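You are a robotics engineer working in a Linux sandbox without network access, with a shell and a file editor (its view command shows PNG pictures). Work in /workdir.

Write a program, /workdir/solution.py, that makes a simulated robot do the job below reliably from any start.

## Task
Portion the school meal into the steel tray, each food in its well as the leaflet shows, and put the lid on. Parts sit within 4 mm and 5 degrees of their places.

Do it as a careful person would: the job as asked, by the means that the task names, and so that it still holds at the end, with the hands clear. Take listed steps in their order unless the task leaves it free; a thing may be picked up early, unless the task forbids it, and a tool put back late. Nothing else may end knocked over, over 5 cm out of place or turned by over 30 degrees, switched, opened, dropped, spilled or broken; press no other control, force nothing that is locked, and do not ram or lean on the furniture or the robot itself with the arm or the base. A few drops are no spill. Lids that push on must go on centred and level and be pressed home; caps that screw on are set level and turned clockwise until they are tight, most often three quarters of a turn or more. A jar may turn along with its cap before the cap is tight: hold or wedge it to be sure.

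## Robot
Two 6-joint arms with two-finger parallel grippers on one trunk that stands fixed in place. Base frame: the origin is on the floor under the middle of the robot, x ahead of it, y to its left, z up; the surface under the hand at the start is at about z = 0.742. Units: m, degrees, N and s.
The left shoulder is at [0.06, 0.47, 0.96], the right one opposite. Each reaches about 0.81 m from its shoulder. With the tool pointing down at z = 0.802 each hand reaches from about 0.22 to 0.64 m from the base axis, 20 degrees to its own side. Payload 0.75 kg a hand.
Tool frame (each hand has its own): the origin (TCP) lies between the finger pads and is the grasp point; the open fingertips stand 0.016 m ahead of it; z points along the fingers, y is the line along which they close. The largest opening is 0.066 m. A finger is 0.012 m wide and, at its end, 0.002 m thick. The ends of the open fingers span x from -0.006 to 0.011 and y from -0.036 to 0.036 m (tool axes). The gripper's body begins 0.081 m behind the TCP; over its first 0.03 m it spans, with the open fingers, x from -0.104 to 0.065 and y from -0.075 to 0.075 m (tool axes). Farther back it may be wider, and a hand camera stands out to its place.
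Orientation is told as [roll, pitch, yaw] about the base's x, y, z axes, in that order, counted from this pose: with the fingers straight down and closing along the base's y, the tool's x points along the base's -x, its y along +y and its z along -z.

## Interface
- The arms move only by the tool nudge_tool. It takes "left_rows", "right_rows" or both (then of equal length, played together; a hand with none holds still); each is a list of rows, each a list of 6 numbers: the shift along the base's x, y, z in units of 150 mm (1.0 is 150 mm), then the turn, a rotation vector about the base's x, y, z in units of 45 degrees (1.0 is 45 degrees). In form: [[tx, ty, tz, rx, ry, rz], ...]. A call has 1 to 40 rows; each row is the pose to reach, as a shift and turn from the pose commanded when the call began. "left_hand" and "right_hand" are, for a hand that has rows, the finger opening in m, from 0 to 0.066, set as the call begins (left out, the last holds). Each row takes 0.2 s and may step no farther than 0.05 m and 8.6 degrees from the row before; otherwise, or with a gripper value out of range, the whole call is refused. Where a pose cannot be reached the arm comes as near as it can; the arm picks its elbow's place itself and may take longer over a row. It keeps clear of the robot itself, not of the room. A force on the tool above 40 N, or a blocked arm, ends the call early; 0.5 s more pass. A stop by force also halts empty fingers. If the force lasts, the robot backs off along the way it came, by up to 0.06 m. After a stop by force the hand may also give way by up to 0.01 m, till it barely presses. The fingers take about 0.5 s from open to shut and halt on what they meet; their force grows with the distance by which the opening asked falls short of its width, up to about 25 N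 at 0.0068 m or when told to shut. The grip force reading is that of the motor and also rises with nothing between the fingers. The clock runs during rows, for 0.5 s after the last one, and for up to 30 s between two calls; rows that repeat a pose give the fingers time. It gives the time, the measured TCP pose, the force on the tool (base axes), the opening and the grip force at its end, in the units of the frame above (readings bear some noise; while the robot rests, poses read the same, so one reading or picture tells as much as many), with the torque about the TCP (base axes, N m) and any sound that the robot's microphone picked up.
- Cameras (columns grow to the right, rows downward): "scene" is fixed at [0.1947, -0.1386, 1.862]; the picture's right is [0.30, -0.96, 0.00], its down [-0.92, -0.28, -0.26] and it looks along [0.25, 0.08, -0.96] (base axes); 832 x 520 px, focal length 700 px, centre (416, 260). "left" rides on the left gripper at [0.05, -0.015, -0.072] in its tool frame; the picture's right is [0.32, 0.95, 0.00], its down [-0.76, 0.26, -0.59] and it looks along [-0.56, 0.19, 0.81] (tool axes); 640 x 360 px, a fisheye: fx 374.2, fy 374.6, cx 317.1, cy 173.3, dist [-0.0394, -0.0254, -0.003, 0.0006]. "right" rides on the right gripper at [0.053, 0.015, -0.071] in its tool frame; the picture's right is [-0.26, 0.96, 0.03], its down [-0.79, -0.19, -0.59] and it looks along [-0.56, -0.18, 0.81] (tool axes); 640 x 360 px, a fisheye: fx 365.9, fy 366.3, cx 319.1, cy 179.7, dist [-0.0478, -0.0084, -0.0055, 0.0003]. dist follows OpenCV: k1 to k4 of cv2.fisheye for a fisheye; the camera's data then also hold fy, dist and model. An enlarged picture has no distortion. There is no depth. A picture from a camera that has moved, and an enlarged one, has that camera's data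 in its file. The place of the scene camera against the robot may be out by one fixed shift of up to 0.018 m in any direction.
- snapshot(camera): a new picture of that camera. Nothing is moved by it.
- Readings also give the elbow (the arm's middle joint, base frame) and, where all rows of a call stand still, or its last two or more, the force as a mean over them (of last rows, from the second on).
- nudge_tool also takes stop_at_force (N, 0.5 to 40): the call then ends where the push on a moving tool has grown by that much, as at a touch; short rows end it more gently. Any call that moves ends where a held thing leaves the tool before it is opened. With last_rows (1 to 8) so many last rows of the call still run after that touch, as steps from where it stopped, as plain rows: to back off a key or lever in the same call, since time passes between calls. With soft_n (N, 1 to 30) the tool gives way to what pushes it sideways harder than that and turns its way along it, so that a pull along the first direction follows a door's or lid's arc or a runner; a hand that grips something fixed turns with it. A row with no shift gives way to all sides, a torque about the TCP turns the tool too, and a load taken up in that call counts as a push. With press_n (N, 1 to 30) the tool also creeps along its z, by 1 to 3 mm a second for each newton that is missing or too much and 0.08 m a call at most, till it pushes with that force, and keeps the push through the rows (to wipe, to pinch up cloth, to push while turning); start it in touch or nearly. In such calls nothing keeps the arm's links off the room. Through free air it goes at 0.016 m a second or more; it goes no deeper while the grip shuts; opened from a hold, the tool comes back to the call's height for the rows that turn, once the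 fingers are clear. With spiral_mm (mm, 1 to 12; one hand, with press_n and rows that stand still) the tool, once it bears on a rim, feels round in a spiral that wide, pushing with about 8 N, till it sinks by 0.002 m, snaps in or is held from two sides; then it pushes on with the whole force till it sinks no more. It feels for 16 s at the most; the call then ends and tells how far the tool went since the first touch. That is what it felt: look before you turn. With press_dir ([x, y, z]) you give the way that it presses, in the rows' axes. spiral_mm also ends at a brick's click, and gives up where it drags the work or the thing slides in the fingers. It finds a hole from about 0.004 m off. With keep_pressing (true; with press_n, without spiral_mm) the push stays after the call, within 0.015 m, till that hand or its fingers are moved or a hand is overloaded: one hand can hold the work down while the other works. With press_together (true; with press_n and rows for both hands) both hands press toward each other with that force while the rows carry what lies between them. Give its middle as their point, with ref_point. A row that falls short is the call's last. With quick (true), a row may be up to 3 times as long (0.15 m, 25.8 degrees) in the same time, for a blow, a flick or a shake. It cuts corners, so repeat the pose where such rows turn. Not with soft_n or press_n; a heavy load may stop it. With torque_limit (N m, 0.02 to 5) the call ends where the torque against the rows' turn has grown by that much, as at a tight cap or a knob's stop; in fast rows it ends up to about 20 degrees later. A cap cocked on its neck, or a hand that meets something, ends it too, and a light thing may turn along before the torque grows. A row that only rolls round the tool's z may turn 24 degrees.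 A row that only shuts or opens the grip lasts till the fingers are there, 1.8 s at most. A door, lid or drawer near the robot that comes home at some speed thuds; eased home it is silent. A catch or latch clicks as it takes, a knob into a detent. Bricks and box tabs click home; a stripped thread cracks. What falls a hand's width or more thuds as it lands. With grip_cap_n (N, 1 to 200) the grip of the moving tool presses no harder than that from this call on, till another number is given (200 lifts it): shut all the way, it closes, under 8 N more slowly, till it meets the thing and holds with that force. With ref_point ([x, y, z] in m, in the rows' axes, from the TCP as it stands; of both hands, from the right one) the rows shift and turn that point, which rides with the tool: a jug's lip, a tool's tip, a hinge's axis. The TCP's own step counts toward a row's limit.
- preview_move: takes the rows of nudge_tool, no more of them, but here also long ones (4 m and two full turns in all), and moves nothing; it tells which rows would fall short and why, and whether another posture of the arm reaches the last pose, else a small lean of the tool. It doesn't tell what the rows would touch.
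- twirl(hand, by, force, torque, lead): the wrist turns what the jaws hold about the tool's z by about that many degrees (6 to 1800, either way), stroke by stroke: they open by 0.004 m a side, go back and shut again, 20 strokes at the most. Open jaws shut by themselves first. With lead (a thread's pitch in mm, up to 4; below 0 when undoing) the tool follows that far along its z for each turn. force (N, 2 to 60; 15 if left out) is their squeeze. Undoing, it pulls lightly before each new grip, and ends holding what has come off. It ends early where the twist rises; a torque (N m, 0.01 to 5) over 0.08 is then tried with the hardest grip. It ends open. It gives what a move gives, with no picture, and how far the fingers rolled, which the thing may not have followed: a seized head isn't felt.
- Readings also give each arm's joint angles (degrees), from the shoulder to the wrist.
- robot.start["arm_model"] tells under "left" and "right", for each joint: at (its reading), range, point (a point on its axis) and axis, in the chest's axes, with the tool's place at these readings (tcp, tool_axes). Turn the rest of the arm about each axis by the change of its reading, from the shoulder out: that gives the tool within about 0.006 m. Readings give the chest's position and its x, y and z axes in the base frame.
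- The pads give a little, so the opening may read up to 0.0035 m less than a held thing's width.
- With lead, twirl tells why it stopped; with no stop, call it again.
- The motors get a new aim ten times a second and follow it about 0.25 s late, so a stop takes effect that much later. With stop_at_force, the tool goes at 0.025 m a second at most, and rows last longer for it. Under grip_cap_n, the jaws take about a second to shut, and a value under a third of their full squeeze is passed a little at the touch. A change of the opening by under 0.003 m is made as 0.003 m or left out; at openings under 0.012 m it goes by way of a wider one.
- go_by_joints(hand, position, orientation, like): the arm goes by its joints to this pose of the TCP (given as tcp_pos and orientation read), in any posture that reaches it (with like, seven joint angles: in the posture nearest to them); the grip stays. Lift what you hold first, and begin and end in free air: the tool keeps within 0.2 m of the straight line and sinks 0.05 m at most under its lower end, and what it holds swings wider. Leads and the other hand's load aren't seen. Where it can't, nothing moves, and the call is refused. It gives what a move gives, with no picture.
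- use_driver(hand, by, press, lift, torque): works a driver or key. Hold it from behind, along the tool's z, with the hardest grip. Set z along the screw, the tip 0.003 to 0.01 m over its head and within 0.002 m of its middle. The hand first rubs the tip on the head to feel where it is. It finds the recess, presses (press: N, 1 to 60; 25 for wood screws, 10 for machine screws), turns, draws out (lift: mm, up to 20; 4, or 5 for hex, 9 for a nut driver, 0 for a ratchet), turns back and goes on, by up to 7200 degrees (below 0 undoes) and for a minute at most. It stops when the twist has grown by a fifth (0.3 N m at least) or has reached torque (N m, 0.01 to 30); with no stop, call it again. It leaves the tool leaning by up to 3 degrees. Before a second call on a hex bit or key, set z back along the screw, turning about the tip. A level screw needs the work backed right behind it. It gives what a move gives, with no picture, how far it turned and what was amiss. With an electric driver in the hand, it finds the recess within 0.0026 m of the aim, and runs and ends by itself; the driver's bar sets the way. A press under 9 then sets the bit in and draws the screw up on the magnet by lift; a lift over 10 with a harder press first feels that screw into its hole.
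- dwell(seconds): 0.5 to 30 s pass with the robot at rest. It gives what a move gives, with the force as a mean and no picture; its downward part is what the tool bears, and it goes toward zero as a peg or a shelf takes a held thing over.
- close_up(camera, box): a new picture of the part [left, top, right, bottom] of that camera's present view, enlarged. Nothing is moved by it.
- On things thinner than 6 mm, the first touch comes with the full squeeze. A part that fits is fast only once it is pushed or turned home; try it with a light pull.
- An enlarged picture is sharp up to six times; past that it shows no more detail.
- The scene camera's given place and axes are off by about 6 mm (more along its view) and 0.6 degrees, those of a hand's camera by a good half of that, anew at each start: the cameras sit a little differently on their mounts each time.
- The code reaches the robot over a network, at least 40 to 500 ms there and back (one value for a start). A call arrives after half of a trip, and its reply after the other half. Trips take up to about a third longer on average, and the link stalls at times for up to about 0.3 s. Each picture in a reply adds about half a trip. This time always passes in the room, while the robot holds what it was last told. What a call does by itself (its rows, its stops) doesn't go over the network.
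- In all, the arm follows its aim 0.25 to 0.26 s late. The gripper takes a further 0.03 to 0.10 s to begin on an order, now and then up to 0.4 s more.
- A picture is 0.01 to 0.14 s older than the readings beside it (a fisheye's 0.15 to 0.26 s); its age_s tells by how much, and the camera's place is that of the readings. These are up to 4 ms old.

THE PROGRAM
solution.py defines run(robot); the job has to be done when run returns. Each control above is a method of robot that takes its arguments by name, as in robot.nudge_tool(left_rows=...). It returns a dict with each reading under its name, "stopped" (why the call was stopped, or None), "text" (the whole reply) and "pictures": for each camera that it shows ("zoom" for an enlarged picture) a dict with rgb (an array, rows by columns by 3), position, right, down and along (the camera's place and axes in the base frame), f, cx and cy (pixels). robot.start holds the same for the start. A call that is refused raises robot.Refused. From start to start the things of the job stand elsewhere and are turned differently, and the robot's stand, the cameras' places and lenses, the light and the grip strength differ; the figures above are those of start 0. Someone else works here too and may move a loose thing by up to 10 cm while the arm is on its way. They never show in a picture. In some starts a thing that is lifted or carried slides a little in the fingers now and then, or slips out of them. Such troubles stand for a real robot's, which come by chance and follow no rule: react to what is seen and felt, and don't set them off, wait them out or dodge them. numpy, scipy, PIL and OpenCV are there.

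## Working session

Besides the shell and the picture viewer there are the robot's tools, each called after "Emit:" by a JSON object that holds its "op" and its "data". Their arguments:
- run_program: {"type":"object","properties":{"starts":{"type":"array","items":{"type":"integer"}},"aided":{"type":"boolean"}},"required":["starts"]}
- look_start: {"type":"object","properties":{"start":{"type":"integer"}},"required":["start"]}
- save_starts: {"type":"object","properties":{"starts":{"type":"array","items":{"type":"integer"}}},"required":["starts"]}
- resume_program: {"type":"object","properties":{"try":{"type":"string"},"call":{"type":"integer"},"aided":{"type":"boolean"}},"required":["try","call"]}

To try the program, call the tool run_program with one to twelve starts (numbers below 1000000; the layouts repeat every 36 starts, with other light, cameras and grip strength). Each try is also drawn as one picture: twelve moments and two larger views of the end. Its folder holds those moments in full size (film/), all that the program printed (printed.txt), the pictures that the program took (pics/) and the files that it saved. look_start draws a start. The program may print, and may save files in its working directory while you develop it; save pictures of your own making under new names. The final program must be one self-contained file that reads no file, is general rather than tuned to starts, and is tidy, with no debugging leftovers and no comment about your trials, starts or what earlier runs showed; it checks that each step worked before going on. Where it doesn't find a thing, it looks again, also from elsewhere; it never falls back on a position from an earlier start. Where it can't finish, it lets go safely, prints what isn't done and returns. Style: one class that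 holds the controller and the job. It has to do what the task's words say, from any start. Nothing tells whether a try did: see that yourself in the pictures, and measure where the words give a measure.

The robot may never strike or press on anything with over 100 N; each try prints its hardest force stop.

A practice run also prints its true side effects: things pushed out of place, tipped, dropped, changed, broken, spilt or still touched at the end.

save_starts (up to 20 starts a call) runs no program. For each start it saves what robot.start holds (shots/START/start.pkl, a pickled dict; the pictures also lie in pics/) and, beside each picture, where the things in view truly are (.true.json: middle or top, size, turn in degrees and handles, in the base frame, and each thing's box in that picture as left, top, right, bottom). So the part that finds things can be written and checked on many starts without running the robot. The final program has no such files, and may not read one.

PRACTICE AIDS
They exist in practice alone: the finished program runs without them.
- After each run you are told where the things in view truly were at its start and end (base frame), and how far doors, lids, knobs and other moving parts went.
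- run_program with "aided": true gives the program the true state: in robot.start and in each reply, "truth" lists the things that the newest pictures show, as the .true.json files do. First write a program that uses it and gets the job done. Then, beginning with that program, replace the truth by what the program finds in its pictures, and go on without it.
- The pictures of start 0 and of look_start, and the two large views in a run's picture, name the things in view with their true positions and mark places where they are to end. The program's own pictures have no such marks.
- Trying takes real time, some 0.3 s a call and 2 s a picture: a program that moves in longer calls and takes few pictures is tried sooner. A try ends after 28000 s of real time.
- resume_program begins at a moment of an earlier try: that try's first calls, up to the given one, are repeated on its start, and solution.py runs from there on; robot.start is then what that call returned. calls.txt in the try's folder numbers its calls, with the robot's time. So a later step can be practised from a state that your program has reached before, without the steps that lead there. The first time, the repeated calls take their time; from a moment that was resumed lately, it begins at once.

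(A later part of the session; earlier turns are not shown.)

```bash
cd /workdir && cat src/d_class.py
```

```text
class MealPacker:
    """Controller and job. A step that can't be done raises RuntimeError."""

    def __init__(self, robot):
        self.robot = robot
        self.reading = robot.start
        self.errors = np.zeros(len(ERROR_SIZE))
        self.aim = {hand: self.read_tcp(hand) for hand in HANDS}
        self.bias = {hand: np.zeros(6) for hand in HANDS}
        self.mount = {hand: inv(self.aim[hand]) @ self.stated_pose(robot.start['pictures'][hand])
                      for hand in HANDS}
        self.gain = {camera: np.ones(3) for camera in HANDS + ('scene',)}
        # An arm on the scene camera's side parks farther back, out of its view.
        eye = robot.start['pictures']['scene']['position']
        self.parking = {hand: PARKED_BACK if eye[1] / SHOULDER[hand][1] > 1.35 else PARKED
                        for hand in HANDS}
        self.tray = self.pan = self.pan_home = self.lid = None
        self.table_top = self.ground = self.charts = self.skyline = None
        self.foods = []
        self.held = dict.fromkeys(HANDS)  # the thing in each hand, posed in the hand's frame
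        self.errand = None, None  # the hand that was last sent somewhere, and to which posture
        self.mishaps = []  # the errands that ended in trouble

    # -------------------------------------------------------------------------------- moving

    def read_tcp(self, hand):
        spin = Rotation.from_euler('xyz', self.reading[hand + '_orientation'], degrees=True)
        return frame(self.reading[hand + '_tcp_pos'], spin) @ TOOL_DOWN

    def flipped(self, hand):
        return self.reading[hand + '_joint angles'][5] < 0

    def joints(self, hand):
        return inverse(hand, self.read_tcp(hand), self.flipped(hand))

    def gap(self, hand):
        return self.reading[hand + '_finger_gap']

    def arm_errors(self, hand):
        """An arm's joint offsets, the move that sets its base right, and its camera's error."""
        offsets, base, camera = self.errors[:-6].reshape(2, 3, 6)[HANDS.index(hand)]
        return offsets, displaced(shift(*SHOULDER[hand]), base) @ shift(*-SHOULDER[hand]), camera

    def pose(self, hand, joints=None):
        """Where the hand truly is, now or at these joint readings."""
        offsets, base, _ = self.arm_errors(hand)
        joints = self.joints(hand) if joints is None else joints
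        return base @ forward(hand, joints + offsets) @ TIP

    def joints_for(self, hand, pose, flipped=False):
        offsets, base, _ = self.arm_errors(hand)
        return inverse(hand, inv(base) @ pose @ inv(TIP), flipped, 0.6035) - offsets

    def jump(self, hand, joints):
        """Goes to a posture by the joints, after which the commanded pose is known exactly."""
        tcp = forward(hand, joints)
        angles = Rotation.from_matrix((tcp @ TOOL_DOWN)[:3, :3]).as_euler('xyz', degrees=True)
        self.reading = self.robot.go_by_joints(
            hand=hand, position=tcp[:3, 3].tolist(), orientation=angles.tolist(),
            like=np.insert(joints, 2, 0).tolist())
        self.aim[hand] = tcp

    def send(self, hand, aims, opening=None, hold=0, **options):
        """Commands these TCP poses in turn and holds the last for so many rows."""
        path, last = [], self.aim[hand]
        for aim in aims:
            step = difference(last, aim)
            path += between(last, aim, int(max(norm(step[:3]) / 0.048, norm(step[3:]) / 8.2)) + 1)
            last = aim
        path += [last] * hold
        if opening is not None:
            options[hand + '_hand'] = float(np.clip(opening, 0, WIDE))
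        for first in range(0, len(path), 40):
            part = path[first:first + 40]
            rows = [difference(self.aim[hand], p) / np.repeat([0.15, 45], 3) for p in part]
            options[hand + '_rows'] = np.array(rows).tolist()
            self.reading = self.robot.nudge_tool(**options)
            self.aim[hand] = part[-1]
            if self.reading['stopped'] or 'out of reach' in self.reading['text']:
                self.aim[hand] = self.read_tcp(hand)
                raise RuntimeError(self.reading['stopped'] or f'the {hand} arm fell short')

    def swing(self, hand, joints, **options):
        """Moves through free air, all joints turning evenly."""
        start = inverse(hand, self.aim[hand], self.flipped(hand))
        end = joints + joint_lag(joints)[0] + self.bias[hand]
        poses = forward(hand, np.linspace(start, end, 21))
        steps = np.array([difference(a, b) for a, b in zip(poses, poses[1:])])
        shifts, spins = norm(steps[:, :3], axis=1), norm(steps[:, 3:], axis=1)
        count = int(20 * max(shifts.max() / 0.046, spins.max() / 8)) + 2
        self.send(hand, forward(hand, np.linspace(start, end, count)[1:]), **options)

    def track(self, hand, goals, step):
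        """Joint angles along straight lines through the goals; None if the arm can't follow."""
        poses = [self.pose(hand)]
        for goal in goals:
            change = difference(poses[-1], goal)
            count = int(max(norm(change[:3]), norm(change[3:]) / 300) / step) + 1
            poses += between(poses[-1], goal, count)
        path = self.joints_for(hand, np.array(poses), self.flipped(hand))
        steady = np.abs(np.diff(path, axis=0)).max() < 40
        return path if steady and in_range(path, -JOINT_RESERVE).all() else None

    def glide(self, hand, *goals, step=0.012, hold=1, **options):
        """Moves in straight lines through the goals, leading each joint by its lag on the way."""
        path = self.track(hand, goals, step)
        if path is None:
            raise RuntimeError(f'the {hand} arm has no way to its goal')
        side, aims = np.zeros(6), []
        for before, joints in zip(path, path[1:]):
            side = np.clip(side + (joints - before) / 0.1, -1, 1)
            sag, friction = joint_lag(joints)
            aims.append(joints + sag + side * friction)
        aims += [aims[-1], path[-1] + sag]
        self.send(hand, forward(hand, aims + self.bias[hand]), hold=hold, **options)

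    def settle(self, hand, goal, within=0.001, tries=5, **options):
        """Glides to a pose in free air and corrects till the readings agree with it.

        Height counts for less than place, and small corrections are left to the wrist."""
        aim, weights, bias = goal, np.array([1, 1, 0.5]), self.bias[hand]
        for _ in range(tries):
            self.glide(hand, aim, **options)
            pose = self.pose(hand)
            error = difference(pose, goal)
            size = max(norm(weights * error[:3]), norm(error[3:]) / 1800)
            if size > 0.012:
                raise RuntimeError(f'the {hand} hand did not arrive')
            miss = self.joints_for(hand, aim, self.flipped(hand)) - self.joints(hand)
            self.bias[hand] = np.clip(self.bias[hand] + 0.25 * miss, bias - 0.3, bias + 0.3)
            if size < within:
                break
            lever = pose[:3, 3] - wrist_of(pose)
            left = lever / weights ** 2 * (lever @ error[:3]) / np.sum((lever / weights) ** 2)
            spin = np.degrees(np.cross(lever, error[:3] - left)) + lever * (lever @ error[3:])
            swivel = np.r_[error[:3] - left, spin / (lever @ lever)]
            by_wrist = norm(weights * left) < 0.8 * within and norm(swivel[3:] - error[3:]) < 1.2
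            aim = displaced(pose, swivel) if by_wrist else goal
        self.tally.append((_ + 1, *error)) #DEV

    def raised(self, poses, load=None, margin=0.018):
        """A row of hand poses, lifted into an arch that clears everything on the map."""
        points = carry(poses, np.vstack([hand_points(WIDE)] + ([underside(load)] if load else [])))
        below = self.skyline[cells(points)] / 1000
        heights = poses[:, 2, 3] + np.maximum(below + margin - points[..., 2], 0).max(1)
        rising, falling = np.maximum.accumulate(heights), np.maximum.accumulate(heights[::-1])[::-1]
        heights = np.minimum(rising, falling)
        return shift(z=heights - poses[:, 2, 3]) @ poses

    def arch(self, hand, end, margin=0.018):
        """Poses that lead over everything on the map to a posture, or to just above it."""
        start = self.joints(hand)
        count = int(np.abs(end - start) @ [0.3, 0.2, 0.2, 0.1, 0.1, 0.13]) + 2
        return self.raised(self.pose(hand, np.linspace(start, end, count)), self.held[hand], margin)

    def travel(self, hand, goal, margin=0.018, flipped=False, **options):
        """Goes over everything on the map to a pose, or to the lowest clear place above it.

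        Where the wrist can't turn on the way, it is turned high above the table."""
        end = self.joints_for(hand, goal, flipped)
        self.errand = hand, end
        poses = self.arch(hand, end, margin)
        if flipped != self.flipped(hand) or self.track(hand, poses, 0.035) is None:
            self.glide(hand, *self.arch(hand, np.r_[ALOFT[:3], self.joints(hand)[3:]]), step=0.035)
            if flipped != self.flipped(hand):
                side = np.array([1, 1, 1, 1, -1, 1])
                self.swing(hand, ALOFT if flipped else ALOFT * side)
                self.jump(hand, ALOFT * side if flipped else ALOFT)
            self.swing(hand, np.r_[ALOFT[:3], end[3:]], hold=1)
            poses = self.arch(hand, end, margin)
        self.glide(hand, *poses, step=0.035, hold=2, **options)

    def wariness(self, hand, joints):
        """A cost for postures like those that have led to trouble."""
        return sum(12 * (np.abs(joints - posture).max(-1) < 15)
                   for which, posture in self.mishaps if which == hand)

    def set_fingers(self, hand, opening, hold=3, **options):
        self.send(hand, [], opening, hold, **options)

    def parked(self, hand):
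        return np.abs(self.joints(hand) - self.parking[hand]).max() < 5

    def park(self, hand):
        if not self.parked(hand):
            self.travel(hand, self.pose(hand, self.parking[hand]), margin=0.04)

    # ------------------------------------------------------------------------------- cameras

    @staticmethod
    def stated_pose(picture):
        axes = np.c_[picture['right'], picture['down'], picture['along']]
        return frame(picture['position'], Rotation.from_matrix(axes))

    def camera_on_hand(self, hand):
        return inv(TIP) @ displaced(self.mount[hand], self.arm_errors(hand)[2])

    def camera_pose(self, view):
        if view.camera == 'scene':
            return displaced(view.stated, self.errors[-6:])
        return self.pose(view.camera, view.joints) @ self.camera_on_hand(view.camera)

    def limbs(self, hand):
        """Convex bodies round the fingers, gripper, forearm and upper arm."""
        points = hand_points(self.gap(hand))
        fingers = (points[:, 2] > -0.08) & (np.abs(points[:, 0]) < 0.04)
        cube = np.transpose(grid(*[(-0.04, 0.04)] * 3))
        wrist, elbow = wrist_of(self.pose(hand)) + cube, self.reading[hand + '_elbow'] + cube
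        return [carry(self.pose(hand), points[fingers]), carry(self.pose(hand), points[~fingers]),
                np.r_[wrist, elbow], np.r_[elbow, SHOULDER[hand] + cube]]

    def picture(self, camera, middle=(0, -0.3), half=1.1):
        """An enlarged picture of a window that is given in tangents from the camera's axis."""
        lens = self.robot.start['pictures'][camera]
        size = np.array(np.shape(lens['rgb'])[1::-1])
        aspect = size[1] / size[0] if camera == 'scene' else 0.02
        corners = np.array(middle) + np.outer([-half, half], [1, aspect])
        if camera != 'scene':
            tangent = norm(corners, axis=1, keepdims=True)
            corners *= np.arctan(tangent) / tangent
        box = np.sort([lens['cx'], lens['cy']] + lens['f'] * corners, 0)
        extent = np.clip(box[1] - box[0], 24, size)
        first = np.clip(box.mean(0) - extent / 2, 0, size - extent)
        reply = self.robot.close_up(camera=camera, box=[int(b) for b in (*first, *first + extent)])
        shot = reply['pictures']['zoom']
        view = SimpleNamespace(camera=camera, raw=np.asarray(shot['rgb'], np.uint8),
                               stated=self.stated_pose(shot), focal=shot['f'],
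                               centre=np.array([shot['cx'], shot['cy']]) - 0.5)
        if camera == 'scene':
            view.limbs = self.limbs('left') + self.limbs('right')
        else:
            view.opening = self.gap(camera)
            view.joints = inverse(camera, view.stated @ inv(self.mount[camera]),
                                  self.flipped(camera))
        return self.develop(view)

    def develop(self, view):
        """Gives a picture its true pose and colours, and a mask that leaves the robot out."""
        view.pose = self.camera_pose(view)
        view.rgb = (view.raw * self.gain[view.camera]).astype(np.float32)
        view.mask = np.ones(view.raw.shape[:2], np.uint8)
        if view.camera == 'scene':
            for limb in view.limbs:
                blank_out(view, limb)
        else:
            view.hand_pose = self.pose(view.camera, view.joints)
            for side in (-1, 1):
                finger = finger_points(view.opening, side, (0, 0.07, 0.085))
                blank_out(view, carry(view.hand_pose, finger))
            view.mask = cv2.erode(view.mask, np.ones((3, 3)), iterations=int(view.focal / 70))
        return view

    def look(self, camera, target, radius):
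        """A picture centred on a point, showing about that radius round it."""
        if camera == 'scene':
            stated = self.stated_pose(self.robot.start['pictures'][camera])
            eye = displaced(stated, self.errors[-6:])
        else:
            eye = self.pose(camera) @ self.camera_on_hand(camera)
        x, y, z = carry(inv(eye), np.array([target]))[0]
        if camera == 'scene':
            return self.picture(camera, (x / z, y / z), 1.6 * radius / z)
        above = max(-y / z - 0.47, 0)  # a window's middle can't lie above the fisheye's picture
        return self.picture(camera, (x / z, y / z + above), min(1.1 * (radius / z + above), 1.2))

    def viewpoint(self, hand, target, height, unlike=None):
        """Joint angles that show a point to the hand's camera, beside the fingers, from above."""
        bearing = np.degrees(np.arctan2(*(target - SHOULDER[hand])[1::-1]))
        slant, yaw = grid((0, 12, 24, 36, 48), np.arange(-180, 180, 15))
        poses = (level(*target, bearing) @ turn('y', -slant) @ level(0, 0, height, yaw)
                 @ TOOL_DOWN @ turn('y', 6) @ shift(*-self.camera_on_hand(hand)[:3, 3]))
        joints = self.joints_for(hand, poses)
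        cost = slant + 0.1 * np.abs(joints[:, 3]) + 0.03 * np.abs(joints[:, 5])
        cost += 0.05 * np.abs(joints - self.joints(hand)).max(1) + self.wariness(hand, joints)
        if unlike is not None:
            cost += 40 * (np.abs(joints[:, 5] - unlike[5]) < 70)
        usable = (in_range(joints, 3) & (joints[:, 2] > 29) & (joints[:, 4] > 15)
                  & (np.abs(joints[:, 3]) < 100))
        if not usable.any():
            raise RuntimeError(f'the {hand} hand finds no place to look from')
        return joints[np.argmin(np.where(usable, cost, np.inf))]

    def overlook(self, hand, target, radius, height=0.36, unlike=None, aside=0.0):
        self.park(OTHER[hand])
        joints = self.viewpoint(hand, target + aside, height, unlike)
        self.travel(hand, self.pose(hand, joints), margin=0.04)
        return self.look(hand, target, radius)

    def inspect(self, hand, target, radius, apart=0.0):
        """Two pictures from above, with the hand turned between them, and one of the scene."""
        aside = np.cross(target - SHOULDER[hand], [0, 0, 1])
        aside *= apart / 2 / norm(aside)
        first = self.overlook(hand, target, radius, aside=aside)
        second = self.overlook(hand, target, radius, unlike=first.joints, aside=-aside)
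        self.park(hand)
        return [first, second, self.look('scene', target, radius)]

    def scene_pictures(self):
        """The scene camera's whole view, in four enlarged quarters."""
        lens = self.robot.start['pictures']['scene']
        field = np.array([lens['cx'], lens['cy']]) / lens['f']
        return [self.picture('scene', field * quarter, 0.55 * field[0])
                for quarter in product((-0.45, 0.45), repeat=2)]

    # --------------------------------------------------------------------------- calibration

    def calibrate(self):
        """Finds the errors of arms and cameras from features that many pictures have in common."""
        for hand in HANDS:
            self.jump(hand, self.joints(hand))
            self.swing(hand, self.parking[hand])
        views = self.scene_pictures()
        for hand in HANDS:
            for joints in CALIBRATION_POSTURES:
                self.swing(hand, joints, hold=3, opening=WIDE)
                views.append(self.picture(hand))
            self.swing(hand, self.parking[hand])
        self.solve_errors(views)
        self.balance_colours(views)
        return views

    def solve_errors(self, views):
        matches = self.match_features(views)
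        for scale in (0.1, 0.05, 0.03, 0.02, 0.01, 0.006, 0.004, 0.003, 0.002, 0.002, 0.002):
            now, miss, slopes = self.errors, self.ray_misses(views, matches), []
            for nudge in np.diag(ERROR_SIZE):
                self.errors = now + 0.01 * nudge
                slopes.append((self.ray_misses(views, matches) - miss) / 0.01)
            weighted = np.array(slopes) / ((0.002 + scale / 2) * (1 + (miss / scale) ** 2)) ** 2
            step = np.linalg.solve(weighted @ np.transpose(slopes) + np.eye(len(now)),
                                   weighted @ miss + now / ERROR_SIZE)
            self.errors = now - step * ERROR_SIZE
        if np.sum(np.abs(self.ray_misses(views, matches)) < 0.002) < 300:
            raise RuntimeError('the cameras could not be calibrated')

    def balance_colours(self, views):
        """Makes the fingers grey in the hands' pictures, and the scene's colours agree."""
        for hand in HANDS:
            fingers = np.vstack([v.raw[v.mask == 0][::20] for v in views if v.camera == hand]) + 1.0
            self.gain[hand] = 1 / np.median(fingers / fingers.mean(1, keepdims=True), 0)
        self.gain['scene'] = np.ones(3)
        plan = plan_view([self.develop(view) for view in views], *WORK_AREA, 0.01)
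        tints, seen = [], True
        for cameras in (HANDS, ('scene',)):
            total = sum(rgb * trust[..., None] for (rgb, trust), view in zip(plan.layers, views)
                        if view.camera in cameras) + 1e-3
            tints.append(total / total.mean(2, keepdims=True))
            seen = seen & (total.min(2) > 10)
        self.gain['scene'] = np.median((tints[0] / tints[1])[seen], 0)
        for view in views:
            self.develop(view)

    @staticmethod
    def match_features(views):
        """Rows of two view numbers and the two rays under which they show the same feature."""
        sift = cv2.SIFT_create(1800, contrastThreshold=0.02, enable_precise_upscale=True)
        found, matches = {}, []
        for i, view in enumerate(views):
            spots, codes = sift.detectAndCompute(cv2.cvtColor(view.raw, cv2.COLOR_RGB2GRAY),
                                                 view.mask)
            if len(spots) > 10:
                found[i] = (rays(view, np.array([spot.pt for spot in spots])),
                            np.sqrt(codes / codes.sum(1, keepdims=True)))
        for i, j in combinations(found, 2):
            if norm(views[i].pose[:3, 3] - views[j].pose[:3, 3]) < 0.03:
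                continue
            apart = 1 - found[i][1] @ found[j][1].T
            nearest = apart.argmin(1)
            best, second = np.partition(apart, 1, axis=1)[:, :2].T
            good = (apart.argmin(0)[nearest] == np.arange(len(best))) & (best < 0.64 * second)
            matches.append(np.c_[np.tile([i, j], (good.sum(), 1)), found[i][0][good],
                                 found[j][0][nearest[good]]])
        return np.vstack(matches)

    def ray_misses(self, views, matches):
        """The angle, in radians, by which each pair of matched rays fails to meet."""
        poses = np.array([self.camera_pose(view) for view in views])
        first, second = poses[matches[:, :2].T.astype(int)]
        a = np.einsum('nij,nj->ni', first[:, :3, :3], matches[:, 2:5])
        b = np.einsum('nij,nj->ni', second[:, :3, :3], matches[:, 5:8])
        baseline = second[:, :3, 3] - first[:, :3, 3]
        across_a, across_b = np.cross(baseline, a), np.cross(baseline, b)
        return np.sum(across_a * b, 1) / np.sqrt(np.sum(across_a ** 2 + across_b ** 2, 1))
```

```bash
cd /workdir && cat src/f_slide.py src/g_lid.py
```

```text
    # ------------------------------------------------------------------ sliding tray and pan

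    def slide_paths(self, vessel, yaws, *ignored):
        """Staying put and all clear ways along which a vessel can slide, as rows of poses.

        The tray may pass under the lid's overhang, and keeps out of the pan's home."""
        self.chart(vessel, self.lid, *self.foods, *ignored)
        blocked = (grown(self.charts[-1], 3) > self.ground.min()).astype(np.uint8)
        if vessel is self.tray:
            blocked[grown(self.ground, 28) > self.ground.min()] = 1
            paint(blocked, underside(thing_at('pan', self.pan_home, self.pan.scale), 1.03), 1)
        on_the_way, rim = blocked.copy(), rim_of(vessel)
        paint(blocked, underside(self.lid, 1.06), 1)
        paint(on_the_way, underside(self.lid, 0.9), 1)
        paint(on_the_way, underside(vessel, 1.03), 0)
        paths, share = [[[vessel.pose] * 8]], np.linspace(0.125, 1, 8)
        for yaw, late in product(yaws, (1, 3)):
            x, y = grid(SLIDES, SLIDES)
            ends = shift(x, y) @ vessel.pose @ turn('z', yaw)
            clear = (self.table_top[cells(carry(ends, 0.7 * rim))].all(1)
                     & ~blocked[cells(carry(ends, rim))].any(1))
            ways = (shift(np.outer(x[clear], share), np.outer(y[clear], share)) @ vessel.pose
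                    @ turn('z', yaw * share ** late))
            paths.append(ways[~on_the_way[cells(carry(ways, rim))].any((1, 2))])
        return np.concatenate(paths)

    def slide_costs(self, vessel, paths):
        """The cost of each path by its length, its turn and its end's overhang at the edge."""
        change = inv(vessel.pose) @ paths[:, -1]
        borne = self.table_top[cells(carry(paths[:, -1], 0.9 * rim_of(vessel)))].mean(1)
        length, spin = norm(change[:, :3, 3], axis=1), np.abs(yaw_of(change))
        return 150 * length + 0.2 * spin + 100 * (1 - borne)

    def slide_grip(self, vessel, path):
        """Cost, hand and grip of the best way to draw a vessel along a path."""
        grips, cost = vessel_grips(vessel)
        move, arm = difference(vessel.pose, path[-1]), (vessel.pose @ grips - vessel.pose)[:, :3, 3]
        heading = move[:3] / (norm(move[:3]) + 0.01)
        cost = (cost + 300 * norm(np.cross(arm, heading)[:, 2:], axis=1)
                + 5 * abs(move[5]) * norm(arm[:, :2], axis=1) + 150 * np.maximum(-arm @ heading, 0))
        self.chart(vessel)
        ways = []
        for hand in HANDS:
            poses = np.array([vessel.pose, path[3], path[-1]])[:, None] @ grips
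            steady = np.abs(np.diff(self.joints_for(hand, poses), axis=0)).max((0, 2)) < 120
            total = np.where(steady, cost + self.effort(hand, poses, 0.035).max(0), np.inf)
            ways.append((total.min(), hand, grips[total.argmin()]))
        return min(ways, key=lambda way: way[0])

    def slide(self, vessel, path):
        cost, hand, grip = self.slide_grip(vessel, path)
        self.say('slide', vessel.kind, hand, cost, difference(vessel.pose, path[-1]), grip[:3, 3]) #DEV
        if not np.isfinite(cost):
            raise RuntimeError(f'no hold was found on the {vessel.kind}')
        self.chart()
        self.park(OTHER[hand])
        self.travel(hand, vessel.pose @ grip, opening=0.035)
        self.confirm(vessel, [self.look('scene', middle_of(vessel), 0.21), self.picture(hand)])
        self.settle(hand, vessel.pose @ grip, 0.002)
        self.set_fingers(hand, 0, hold=4, grip_cap_n=200)
        self.say('pinch', self.gap(hand), self.reading[hand + '_contact_force']) #DEV
        if not 0.001 < self.gap(hand) < 0.025:
            raise RuntimeError(f'the {vessel.kind} is not between the fingers')
        self.glide(hand, *path @ grip, step=0.008)
        self.say('slid', self.gap(hand), self.reading[hand + '_contact_force']) #DEV
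        self.set_fingers(hand, 0.035)
        self.glide(hand, shift(z=0.05) @ self.pose(hand))
        self.relocate(vessel, path[-1])
        self.refind('left' if vessel is self.pan else 'right', vessel)

    def reach_costs(self, food, things, moves):
        """For each hand, the least cost of gripping a food among things, after each move of all."""
        grips, widths, cost = food_grips(food)
        chart, hands = relief(self.ground.min(), things), (food.pose @ grips).reshape(-1, 4, 4)
        charts, count = [grown(chart, margin) for margin in MARGINS], grips.shape[1]
        cost = np.repeat(cost, count) + crowding(charts, hands, np.repeat(widths + 0.005, count))
        wrists = carry(moves, wrist_of(hands[cost < 70]))
        return [np.min(stretch(hand, wrists, 0.006) + cost[cost < 70], 1, initial=300)
                for hand in HANDS]

    def serving_costs(self, poses, courses):
        """For each pose of the tray, the cost to the right hand of putting these courses in."""
        meal = [thing_at(kind, self.place_of(course), self.tray.scale)
                for course, (kind, *_) in enumerate(MENU)]
        return sum(self.reach_costs(meal[i], [self.tray] + meal[:i], poses @ inv(self.tray.pose))[1]
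                   for i in courses)

    def fetching_costs(self, poses, wanted=()):
        """For each pose of the pan, the cost of getting its food to the right hand."""
        pan = self.pan
        spots = carry(poses, 0.7 * rim_of(pan))
        left, right = (norm((spots - SHOULDER[hand])[..., :2], axis=2) for hand in HANDS)
        relay = 12 + (np.maximum(np.maximum(left, right).min(1) - 0.585, 0) / 0.009) ** 2
        foods, total = [food for food in self.foods if lies_in(food, pan)], np.zeros(len(poses))
        for food in foods:
            left, right = self.reach_costs(food, [pan] + [f for f in foods if f is not food],
                                           poses @ inv(pan.pose))
            weight = 1 / len(wanted) if food in wanted else 0.3
            total += weight * np.minimum(right, 0.5 * left + relay)
        return total

    def improve(self, vessel, paths, costs, further_cost, count=30):
        """Slides a vessel along the best of these paths, unless that is to stay; tells if it did.

        further_cost rates things as they stand, and is asked for the most promising places."""
        home, ways = vessel.pose, []
        costs = costs + self.slide_costs(vessel, paths) + 15 * (np.arange(len(paths)) > 0)
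        while len(ways) < count and costs.min() < cheapest(ways).cost - 10:
            i = costs.argmin() if ways else 0
            cost = costs[i] + (0.5 * self.slide_grip(vessel, paths[i])[0] if i else 0)
            if cost < cheapest(ways).cost:
                self.relocate(vessel, paths[i, -1])
                cost += min(further_cost(), 500)
                self.relocate(vessel, home)
            ways.append(SimpleNamespace(cost=cost, path=paths[i]))
            change = inv(paths[i, -1]) @ paths[:, -1]
            alike = (norm(change[:, :3, 3], axis=1) < 0.025) & (np.abs(yaw_of(change)) < 11)
            costs[alike if i else 0] = np.inf
        self.say('improve', vessel.kind, len(paths), len(ways), ways[0].cost, cheapest(ways).cost) #DEV
        if cheapest(ways) is not ways[0]:
            self.slide(vessel, cheapest(ways).path)
        return cheapest(ways) is not ways[0]

    def place_tray(self):
        """Moves the tray if it is ill placed for filling, for the pan to come within reach, or for
        the lid; tells whether it did."""
        tray = self.tray
        pans = self.slide_paths(self.pan, PAN_TURNS, tray)
        fetching = self.fetching_costs(pans[:, -1]) + self.slide_costs(self.pan, pans)
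        rims = carry(pans[:, -1], rim_of(self.pan))

        def further_cost():
            reach = np.abs(carry(inv(tray.pose), rims)[..., :2])
            apart = np.any(reach > half_size(tray)[:2] + 0.016, 2).all(1)
            return np.min(fetching[apart], initial=fetching[0]) - fetching.min() + self.lid_cost()
        paths = self.slide_paths(tray, TRAY_TURNS)
        served = sum(lies_in(food, tray) for food in self.foods)
        costs = self.serving_costs(paths[:, -1], range(served, len(MENU))) + np.zeros(len(paths))
        has_room = np.any(np.abs(paths[1:, -1] - tray.pose).max((1, 2)) < 1e-6)
        costs[0] += -10 if has_room or served else 75
        return self.improve(tray, paths, costs, further_cost, 40)

    # ------------------------------------------------------------------------------- the lid

    def seats(self):
        """The two poses in which the lid sits on the tray."""
        return self.tray.pose @ level(0, 0, (RIM - SKIRT) * self.tray.scale, np.array([0, 180]))

    def lid_ways(self):
        """The ways in which the right hand can take the lid and put it on, cheapest first."""
        grips = lid_grips(self.lid)
        taking = self.lid.pose @ np.array([[taking_lid(g, p) for p in TAKING] for g in grips])
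        leaving = np.array([[leaving_lid(g, p) for p in LEAVING] for g in grips])
        self.chart(self.lid)
        paint(self.skyline, underside(self.lid, 1.12), int(1000 * body(self.lid)[:, 2].max()))
        for chart in self.charts:  # what dips into a well would drag the tray along
            paint(chart, underside(self.tray, 0.95), int(1000 * body(self.tray)[:, 2].max()))
        costs = [self.sequence_costs(taking, flipped) for flipped in (False, True)]
        for chart in self.charts:
            paint(chart, underside(self.lid, 0.85), int(1000 * (self.lid.pose[2, 3] + SKIRT)))
            paint(chart, underside(self.tray, 1.08), int(self.ground.min()))
        ways = []
        for flipped, seat in product((False, True), self.seats()):
            take, leave = costs[flipped], self.sequence_costs(seat @ leaving, flipped)
            for i in np.flatnonzero(np.isfinite(take.min(1) + leave.min(1))):
                first = shift(z=0.04) @ taking[i, take[i].argmin(), -1]
                last = seat @ leaving[i, leave[i].argmin(), 0]
                held = thing_at('lid', inv(holding_lid(grips[i])), 1.06 * self.lid.scale)
                poses = self.raised(np.array([first] + between(first, last, 8)), held)
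                joints = self.joints_for('right', poses, flipped)
                turning = np.abs(np.diff(joints, axis=0)).max()
                if in_range(joints).all() and turning < 36:
                    ways.append(SimpleNamespace(
                        cost=grips[i].cost + take[i].min() + leave[i].min() + turning / 4,
                        grip=grips[i], seat=seat, flipped=flipped,
                        taking=TAKING[take[i].argmin()], leaving=LEAVING[leave[i].argmin()]))
        return sorted(ways, key=lambda way: way.cost)

    def lid_cost(self):
        """How hard it is to put the lid on, given that its stand may bar some of the ways."""
        return np.mean(([way.cost for way in self.lid_ways()] + [200] * 8)[:8])

    def sequence_costs(self, poses, flipped):
        """The cost of each sequence of poses, by grip and pitch."""
        lifted = shift(z=0.05) @ poses
        joints = self.joints_for('right', np.concatenate([poses, lifted], 2), flipped)
        steady = ((np.abs(np.diff(joints, axis=2)).max((2, 3)) < 60) & in_range(joints).all(2)
                  & (np.abs(joints[..., 4]).min(2) > 14))
        exact, lower = (self.effort('right', shift(z=-sag) @ poses, WIDE, flipped).max(2)
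                        for sag in (0, 0.009))
        return np.where(steady, np.clip(lower, exact, exact + 50) + [0, 6, 22], np.inf)

    def way_under_lid(self, views):
        """Looks under the lid for a place that its stand leaves free; the hand waits there."""
        plan_middle = [*self.lid.pose[:2, 3], self.tray.pose[2, 3]]
        inward, across = np.linspace(0, BITE + 0.012, 15), np.linspace(-0.02, 0.02, 11)
        strip = np.transpose(grid(inward, across, [0]))
        ways, views, last = self.lid_ways(), [without(view, [self.lid]) for view in views], None
        if not ways:
            raise RuntimeError('the lid is out of reach')
        for _ in range(8):
            plan = plan_view(views, plan_middle, (0.2, 0.2), 0.002)
            bare = np.max([np.where(trust > 0, likeness(rgb, 'table') > 0.5, -1)
                           for rgb, trust in plan.layers], 0)
            for way in ways:
                points = carry(self.lid.pose @ way.grip.edge @ turn('z', way.grip.heading), strip)
                under = bare[tuple(((points - plan.points[0, 0])[:, :2] / plan.cell).astype(int).T)]
                way.risk = 300 * np.mean(under == 0) + 30 * np.mean(under < 0)
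            way = min(ways, key=lambda way: way.cost + way.risk - 5 * (way is last))
            self.say('under', way.cost, way.risk, last and last.risk, way.grip.edge[:2, 3], way.grip.heading, way.grip.roll, way.flipped, way.taking, way.leaving) #DEV
            if way is last:
                return way
            before = self.lid.pose @ taking_lid(way.grip, way.taking)[0]
            self.chart()
            self.travel('right', before, flipped=way.flipped, opening=WIDE)
            self.settle('right', before, 0.002)
            self.say('before', difference(before, self.pose('right'))) #DEV
            views.append(without(self.picture('right'), [self.lid]))
            last = way
        raise RuntimeError('no free place was found under the lid')

    def see_held_lid(self):
        """Sees by the scene camera how the lid lies in the hand.

        From low down, the steel's reflections hide all but the lid's turn and a large slip."""
        held = self.held['right']
        lid = thing_at('lid', self.pose('right') @ held.pose, held.scale)
        view = self.look('scene', middle_of(lid), 0.21)
        low = steepness(view, lid) < 0.85
        for reach in (0.015, 0.04):
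            seen = fit(lid, [view], np.array([0.3, 0.3, 0.1, 60, 60, 140, 0]) * reach, reach)
            self.note(lid, seen, view) #DEV
            shown = seen.seen < 0.15 or seen.match > 0.3 + (0.04 if low else 0.22) / self.ease()
            if shown and self.gap('right') > 0.002:
                hold = inv(self.pose('right')) @ seen.pose
                slip = (hold @ inv(held.pose))[:3, 3]
                held.pose = shift(*-slip) @ hold if low and norm(slip) < 0.015 else hold
                return
        raise RuntimeError('the lid has slipped')

    def carry_lid(self, goal):
        """Moves the hand that holds the lid straight on, till it is above a pose."""
        poses = np.array([self.pose('right')] + between(self.pose('right'), goal, 24))
        self.glide('right', *self.raised(poses, self.held['right']), step=0.02, hold=3)

    def fetch_lid(self, way):
        """Takes the lid and leans it on the tray's far rim; on trouble, it is put back."""
        before, _, under, bearing = self.lid.pose @ taking_lid(way.grip, way.taking)
        self.confirm(self.lid)
        self.glide('right', under, step=0.008)
        self.glide('right', bearing, step=0.005)
        self.set_fingers('right', 0, hold=7, grip_cap_n=7)
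        self.set_fingers('right', 0, grip_cap_n=200)
        self.say('shut', self.gap('right'), self.reading['right_grip_force'], difference(bearing, self.pose('right'))) #DEV
        held = self.held['right'] = thing_at('lid', inv(holding_lid(way.grip)), self.lid.scale)
        inward = (way.seat @ way.grip.edge)[:3, 0]
        goal = shift(*OVERSHOOT * inward) @ way.seat @ hinged(way.grip, way.leaving)
        try:
            self.glide('right', shift(z=0.04) @ bearing, step=0.006, hold=2)
            self.see_held_lid()
            self.confirm(self.tray)
            self.carry_lid(goal @ inv(held.pose))
            for _ in range(2):
                self.see_held_lid()
                self.settle('right', shift(z=0.024) @ goal @ inv(held.pose), 0.0015, 3)
            self.glide('right', goal @ inv(held.pose), step=0.004)
        except RuntimeError:
            if self.gap('right') > 0.002:
                self.carry_lid(shift(z=0.04) @ bearing)
                self.glide('right', bearing, step=0.006)
                self.held['right'] = None
                self.set_fingers('right', WIDE)
                self.glide('right', under, before, step=0.006)
            raise

    def lower_lid(self, way):
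        """Draws the lid back till its skirt hooks on the far rim, and lets it off the finger."""
        outward = -(way.seat @ way.grip.edge)[:3, 0]
        seat = shift(*0.004 * outward) @ way.seat  # the tray comes along a little
        _, lowered, at_rim, clear = seat @ leaving_lid(way.grip, way.leaving)
        paint(self.ground, underside(self.lid, 0.9), int(1000 * (self.lid.pose[2, 3] + SKIRT)))
        self.lid.pose, self.held['right'] = seat, None
        self.chart()
        self.peek('down') #DEV
        self.glide('right', shift(*(OVERSHOOT + 0.012) * outward) @ self.pose('right'), step=0.003)
        self.peek('hooked') #DEV
        self.set_fingers('right', 0.02)
        self.set_fingers('right', WIDE)
        self.settle('right', lowered, 0.002, 2, step=0.004)
        self.peek('low') #DEV
        self.glide('right', at_rim, step=0.004)
        self.peek('rim') #DEV
        for further in (0, 0.025, 0.05):
            self.glide('right', shift(*further * outward) @ clear, step=0.004, hold=2)
            seen = fit(self.lid, [self.look('scene', middle_of(self.lid), 0.23)],
                       (0.02, 0.02, 0.002, 0, 0, 3, 0), 0.05)
            self.note(self.lid, seen, None) #DEV
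            self.lid.pose = seen.pose
            if (seen.pose - seat)[:3, 3] @ outward < further + 0.022:
                break
        self.peek('out') #DEV
        self.chart()

    def point_at(self, points):
        """Brings the shut right hand over the first of these points; gives its poses at them."""
        yaw, lean = grid(np.arange(0, 360, 15), np.arange(-42, 43, 6))
        poses = shift(*points.T)[:, None] @ turn('z', yaw) @ TOOL_DOWN @ turn('y', lean)
        cost = self.effort('right', shift(z=0.016) @ poses[0], 0) + (lean / 6) ** 2
        if not np.isfinite(cost.min()):
            raise RuntimeError('the hand does not reach the lid')
        poses = poses[:, cost.argmin()]
        self.travel('right', poses[0], opening=0, grip_cap_n=200)
        self.settle('right', shift(z=0.022) @ poses[0], 0.002)
        return poses

    def press_on(self, point, force):
        """Presses straight down on the lid with about this force; tells how far it stands proud."""
        pose, = self.point_at(point[None])
        self.glide('right', pose, step=0.004)
        joints = self.joints('right')
        nudged = self.pose('right', joints + np.eye(6))
        levers = (nudged - self.pose('right'))[:, 2, 3] / np.radians(1)
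        resting = joints + joint_lag(joints)[0] + self.bias['right']
        aims = forward('right', resting - np.outer(np.linspace(0, force, 5), GIVE * levers))
        self.say('touch', difference(pose, self.pose('right'))) #DEV
        self.send('right', aims, hold=2)
        height = carry(self.pose('right'), hand_points(0))[:, 2].min()
        self.say('proud', height - point[2], difference(pose, self.pose('right')), self.reading['right_contact_force']) #DEV
        self.send('right', aims[::-1])
        self.glide('right', shift(z=0.03) @ self.pose('right'), step=0.006)
        self.peek('off') #DEV
        return height - point[2]

    def push_lid(self, side):
        """Pushes the lid in a little from one side, given in its own axes."""
        edge = side * (half_size(self.lid) + [[0.024], [-0.004]]) - [0, 0, 0.002]
        start, end = self.point_at(carry(self.lid.pose, edge))
        self.glide('right', start, end, step=0.004)
        self.glide('right', shift(z=0.04) @ start)
        self.peek('pushed') #DEV

    def press_lid(self):
        """Feels at its corners whether the lid sits level, and presses it home. A lid that rides on
        the rim is lowest on the side that overhangs, and is pushed in from there."""
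        corners = np.array([[1, 1, 0], [-1, 1, 0], [-1, -1, 0], [1, -1, 0]])
        half = half_size(self.lid)
        for _ in range(5):
            self.refind('right', self.lid)
            if not lies_in(self.lid, self.tray):
                raise RuntimeError('the lid is not on the tray')
            self.lid.pose[2, 3] = self.seats()[0, 2, 3]
            self.peek('press') #DEV
            offset = (self.lid.pose - self.tray.pose)[:2, 3]
            self.relocate(self.tray, shift(*offset) @ self.tray.pose)
            spots = carry(self.lid.pose, corners * (half - 0.04) + [0, 0, half[2]])
            proud = np.array([self.press_on(spot, 11) for spot in spots])
            sides = (proud + np.roll(proud, 1)) / 2
            if np.abs(sides).max() < 0.004 and np.ptp(sides) < 0.0022:
                self.press_on(spots.mean(0), 25)
                self.peek('home') #DEV
                return
            self.push_lid((corners + np.roll(corners, 1, 0))[sides.argmin()] / 2)
        raise RuntimeError('the lid does not sit on the tray')
```

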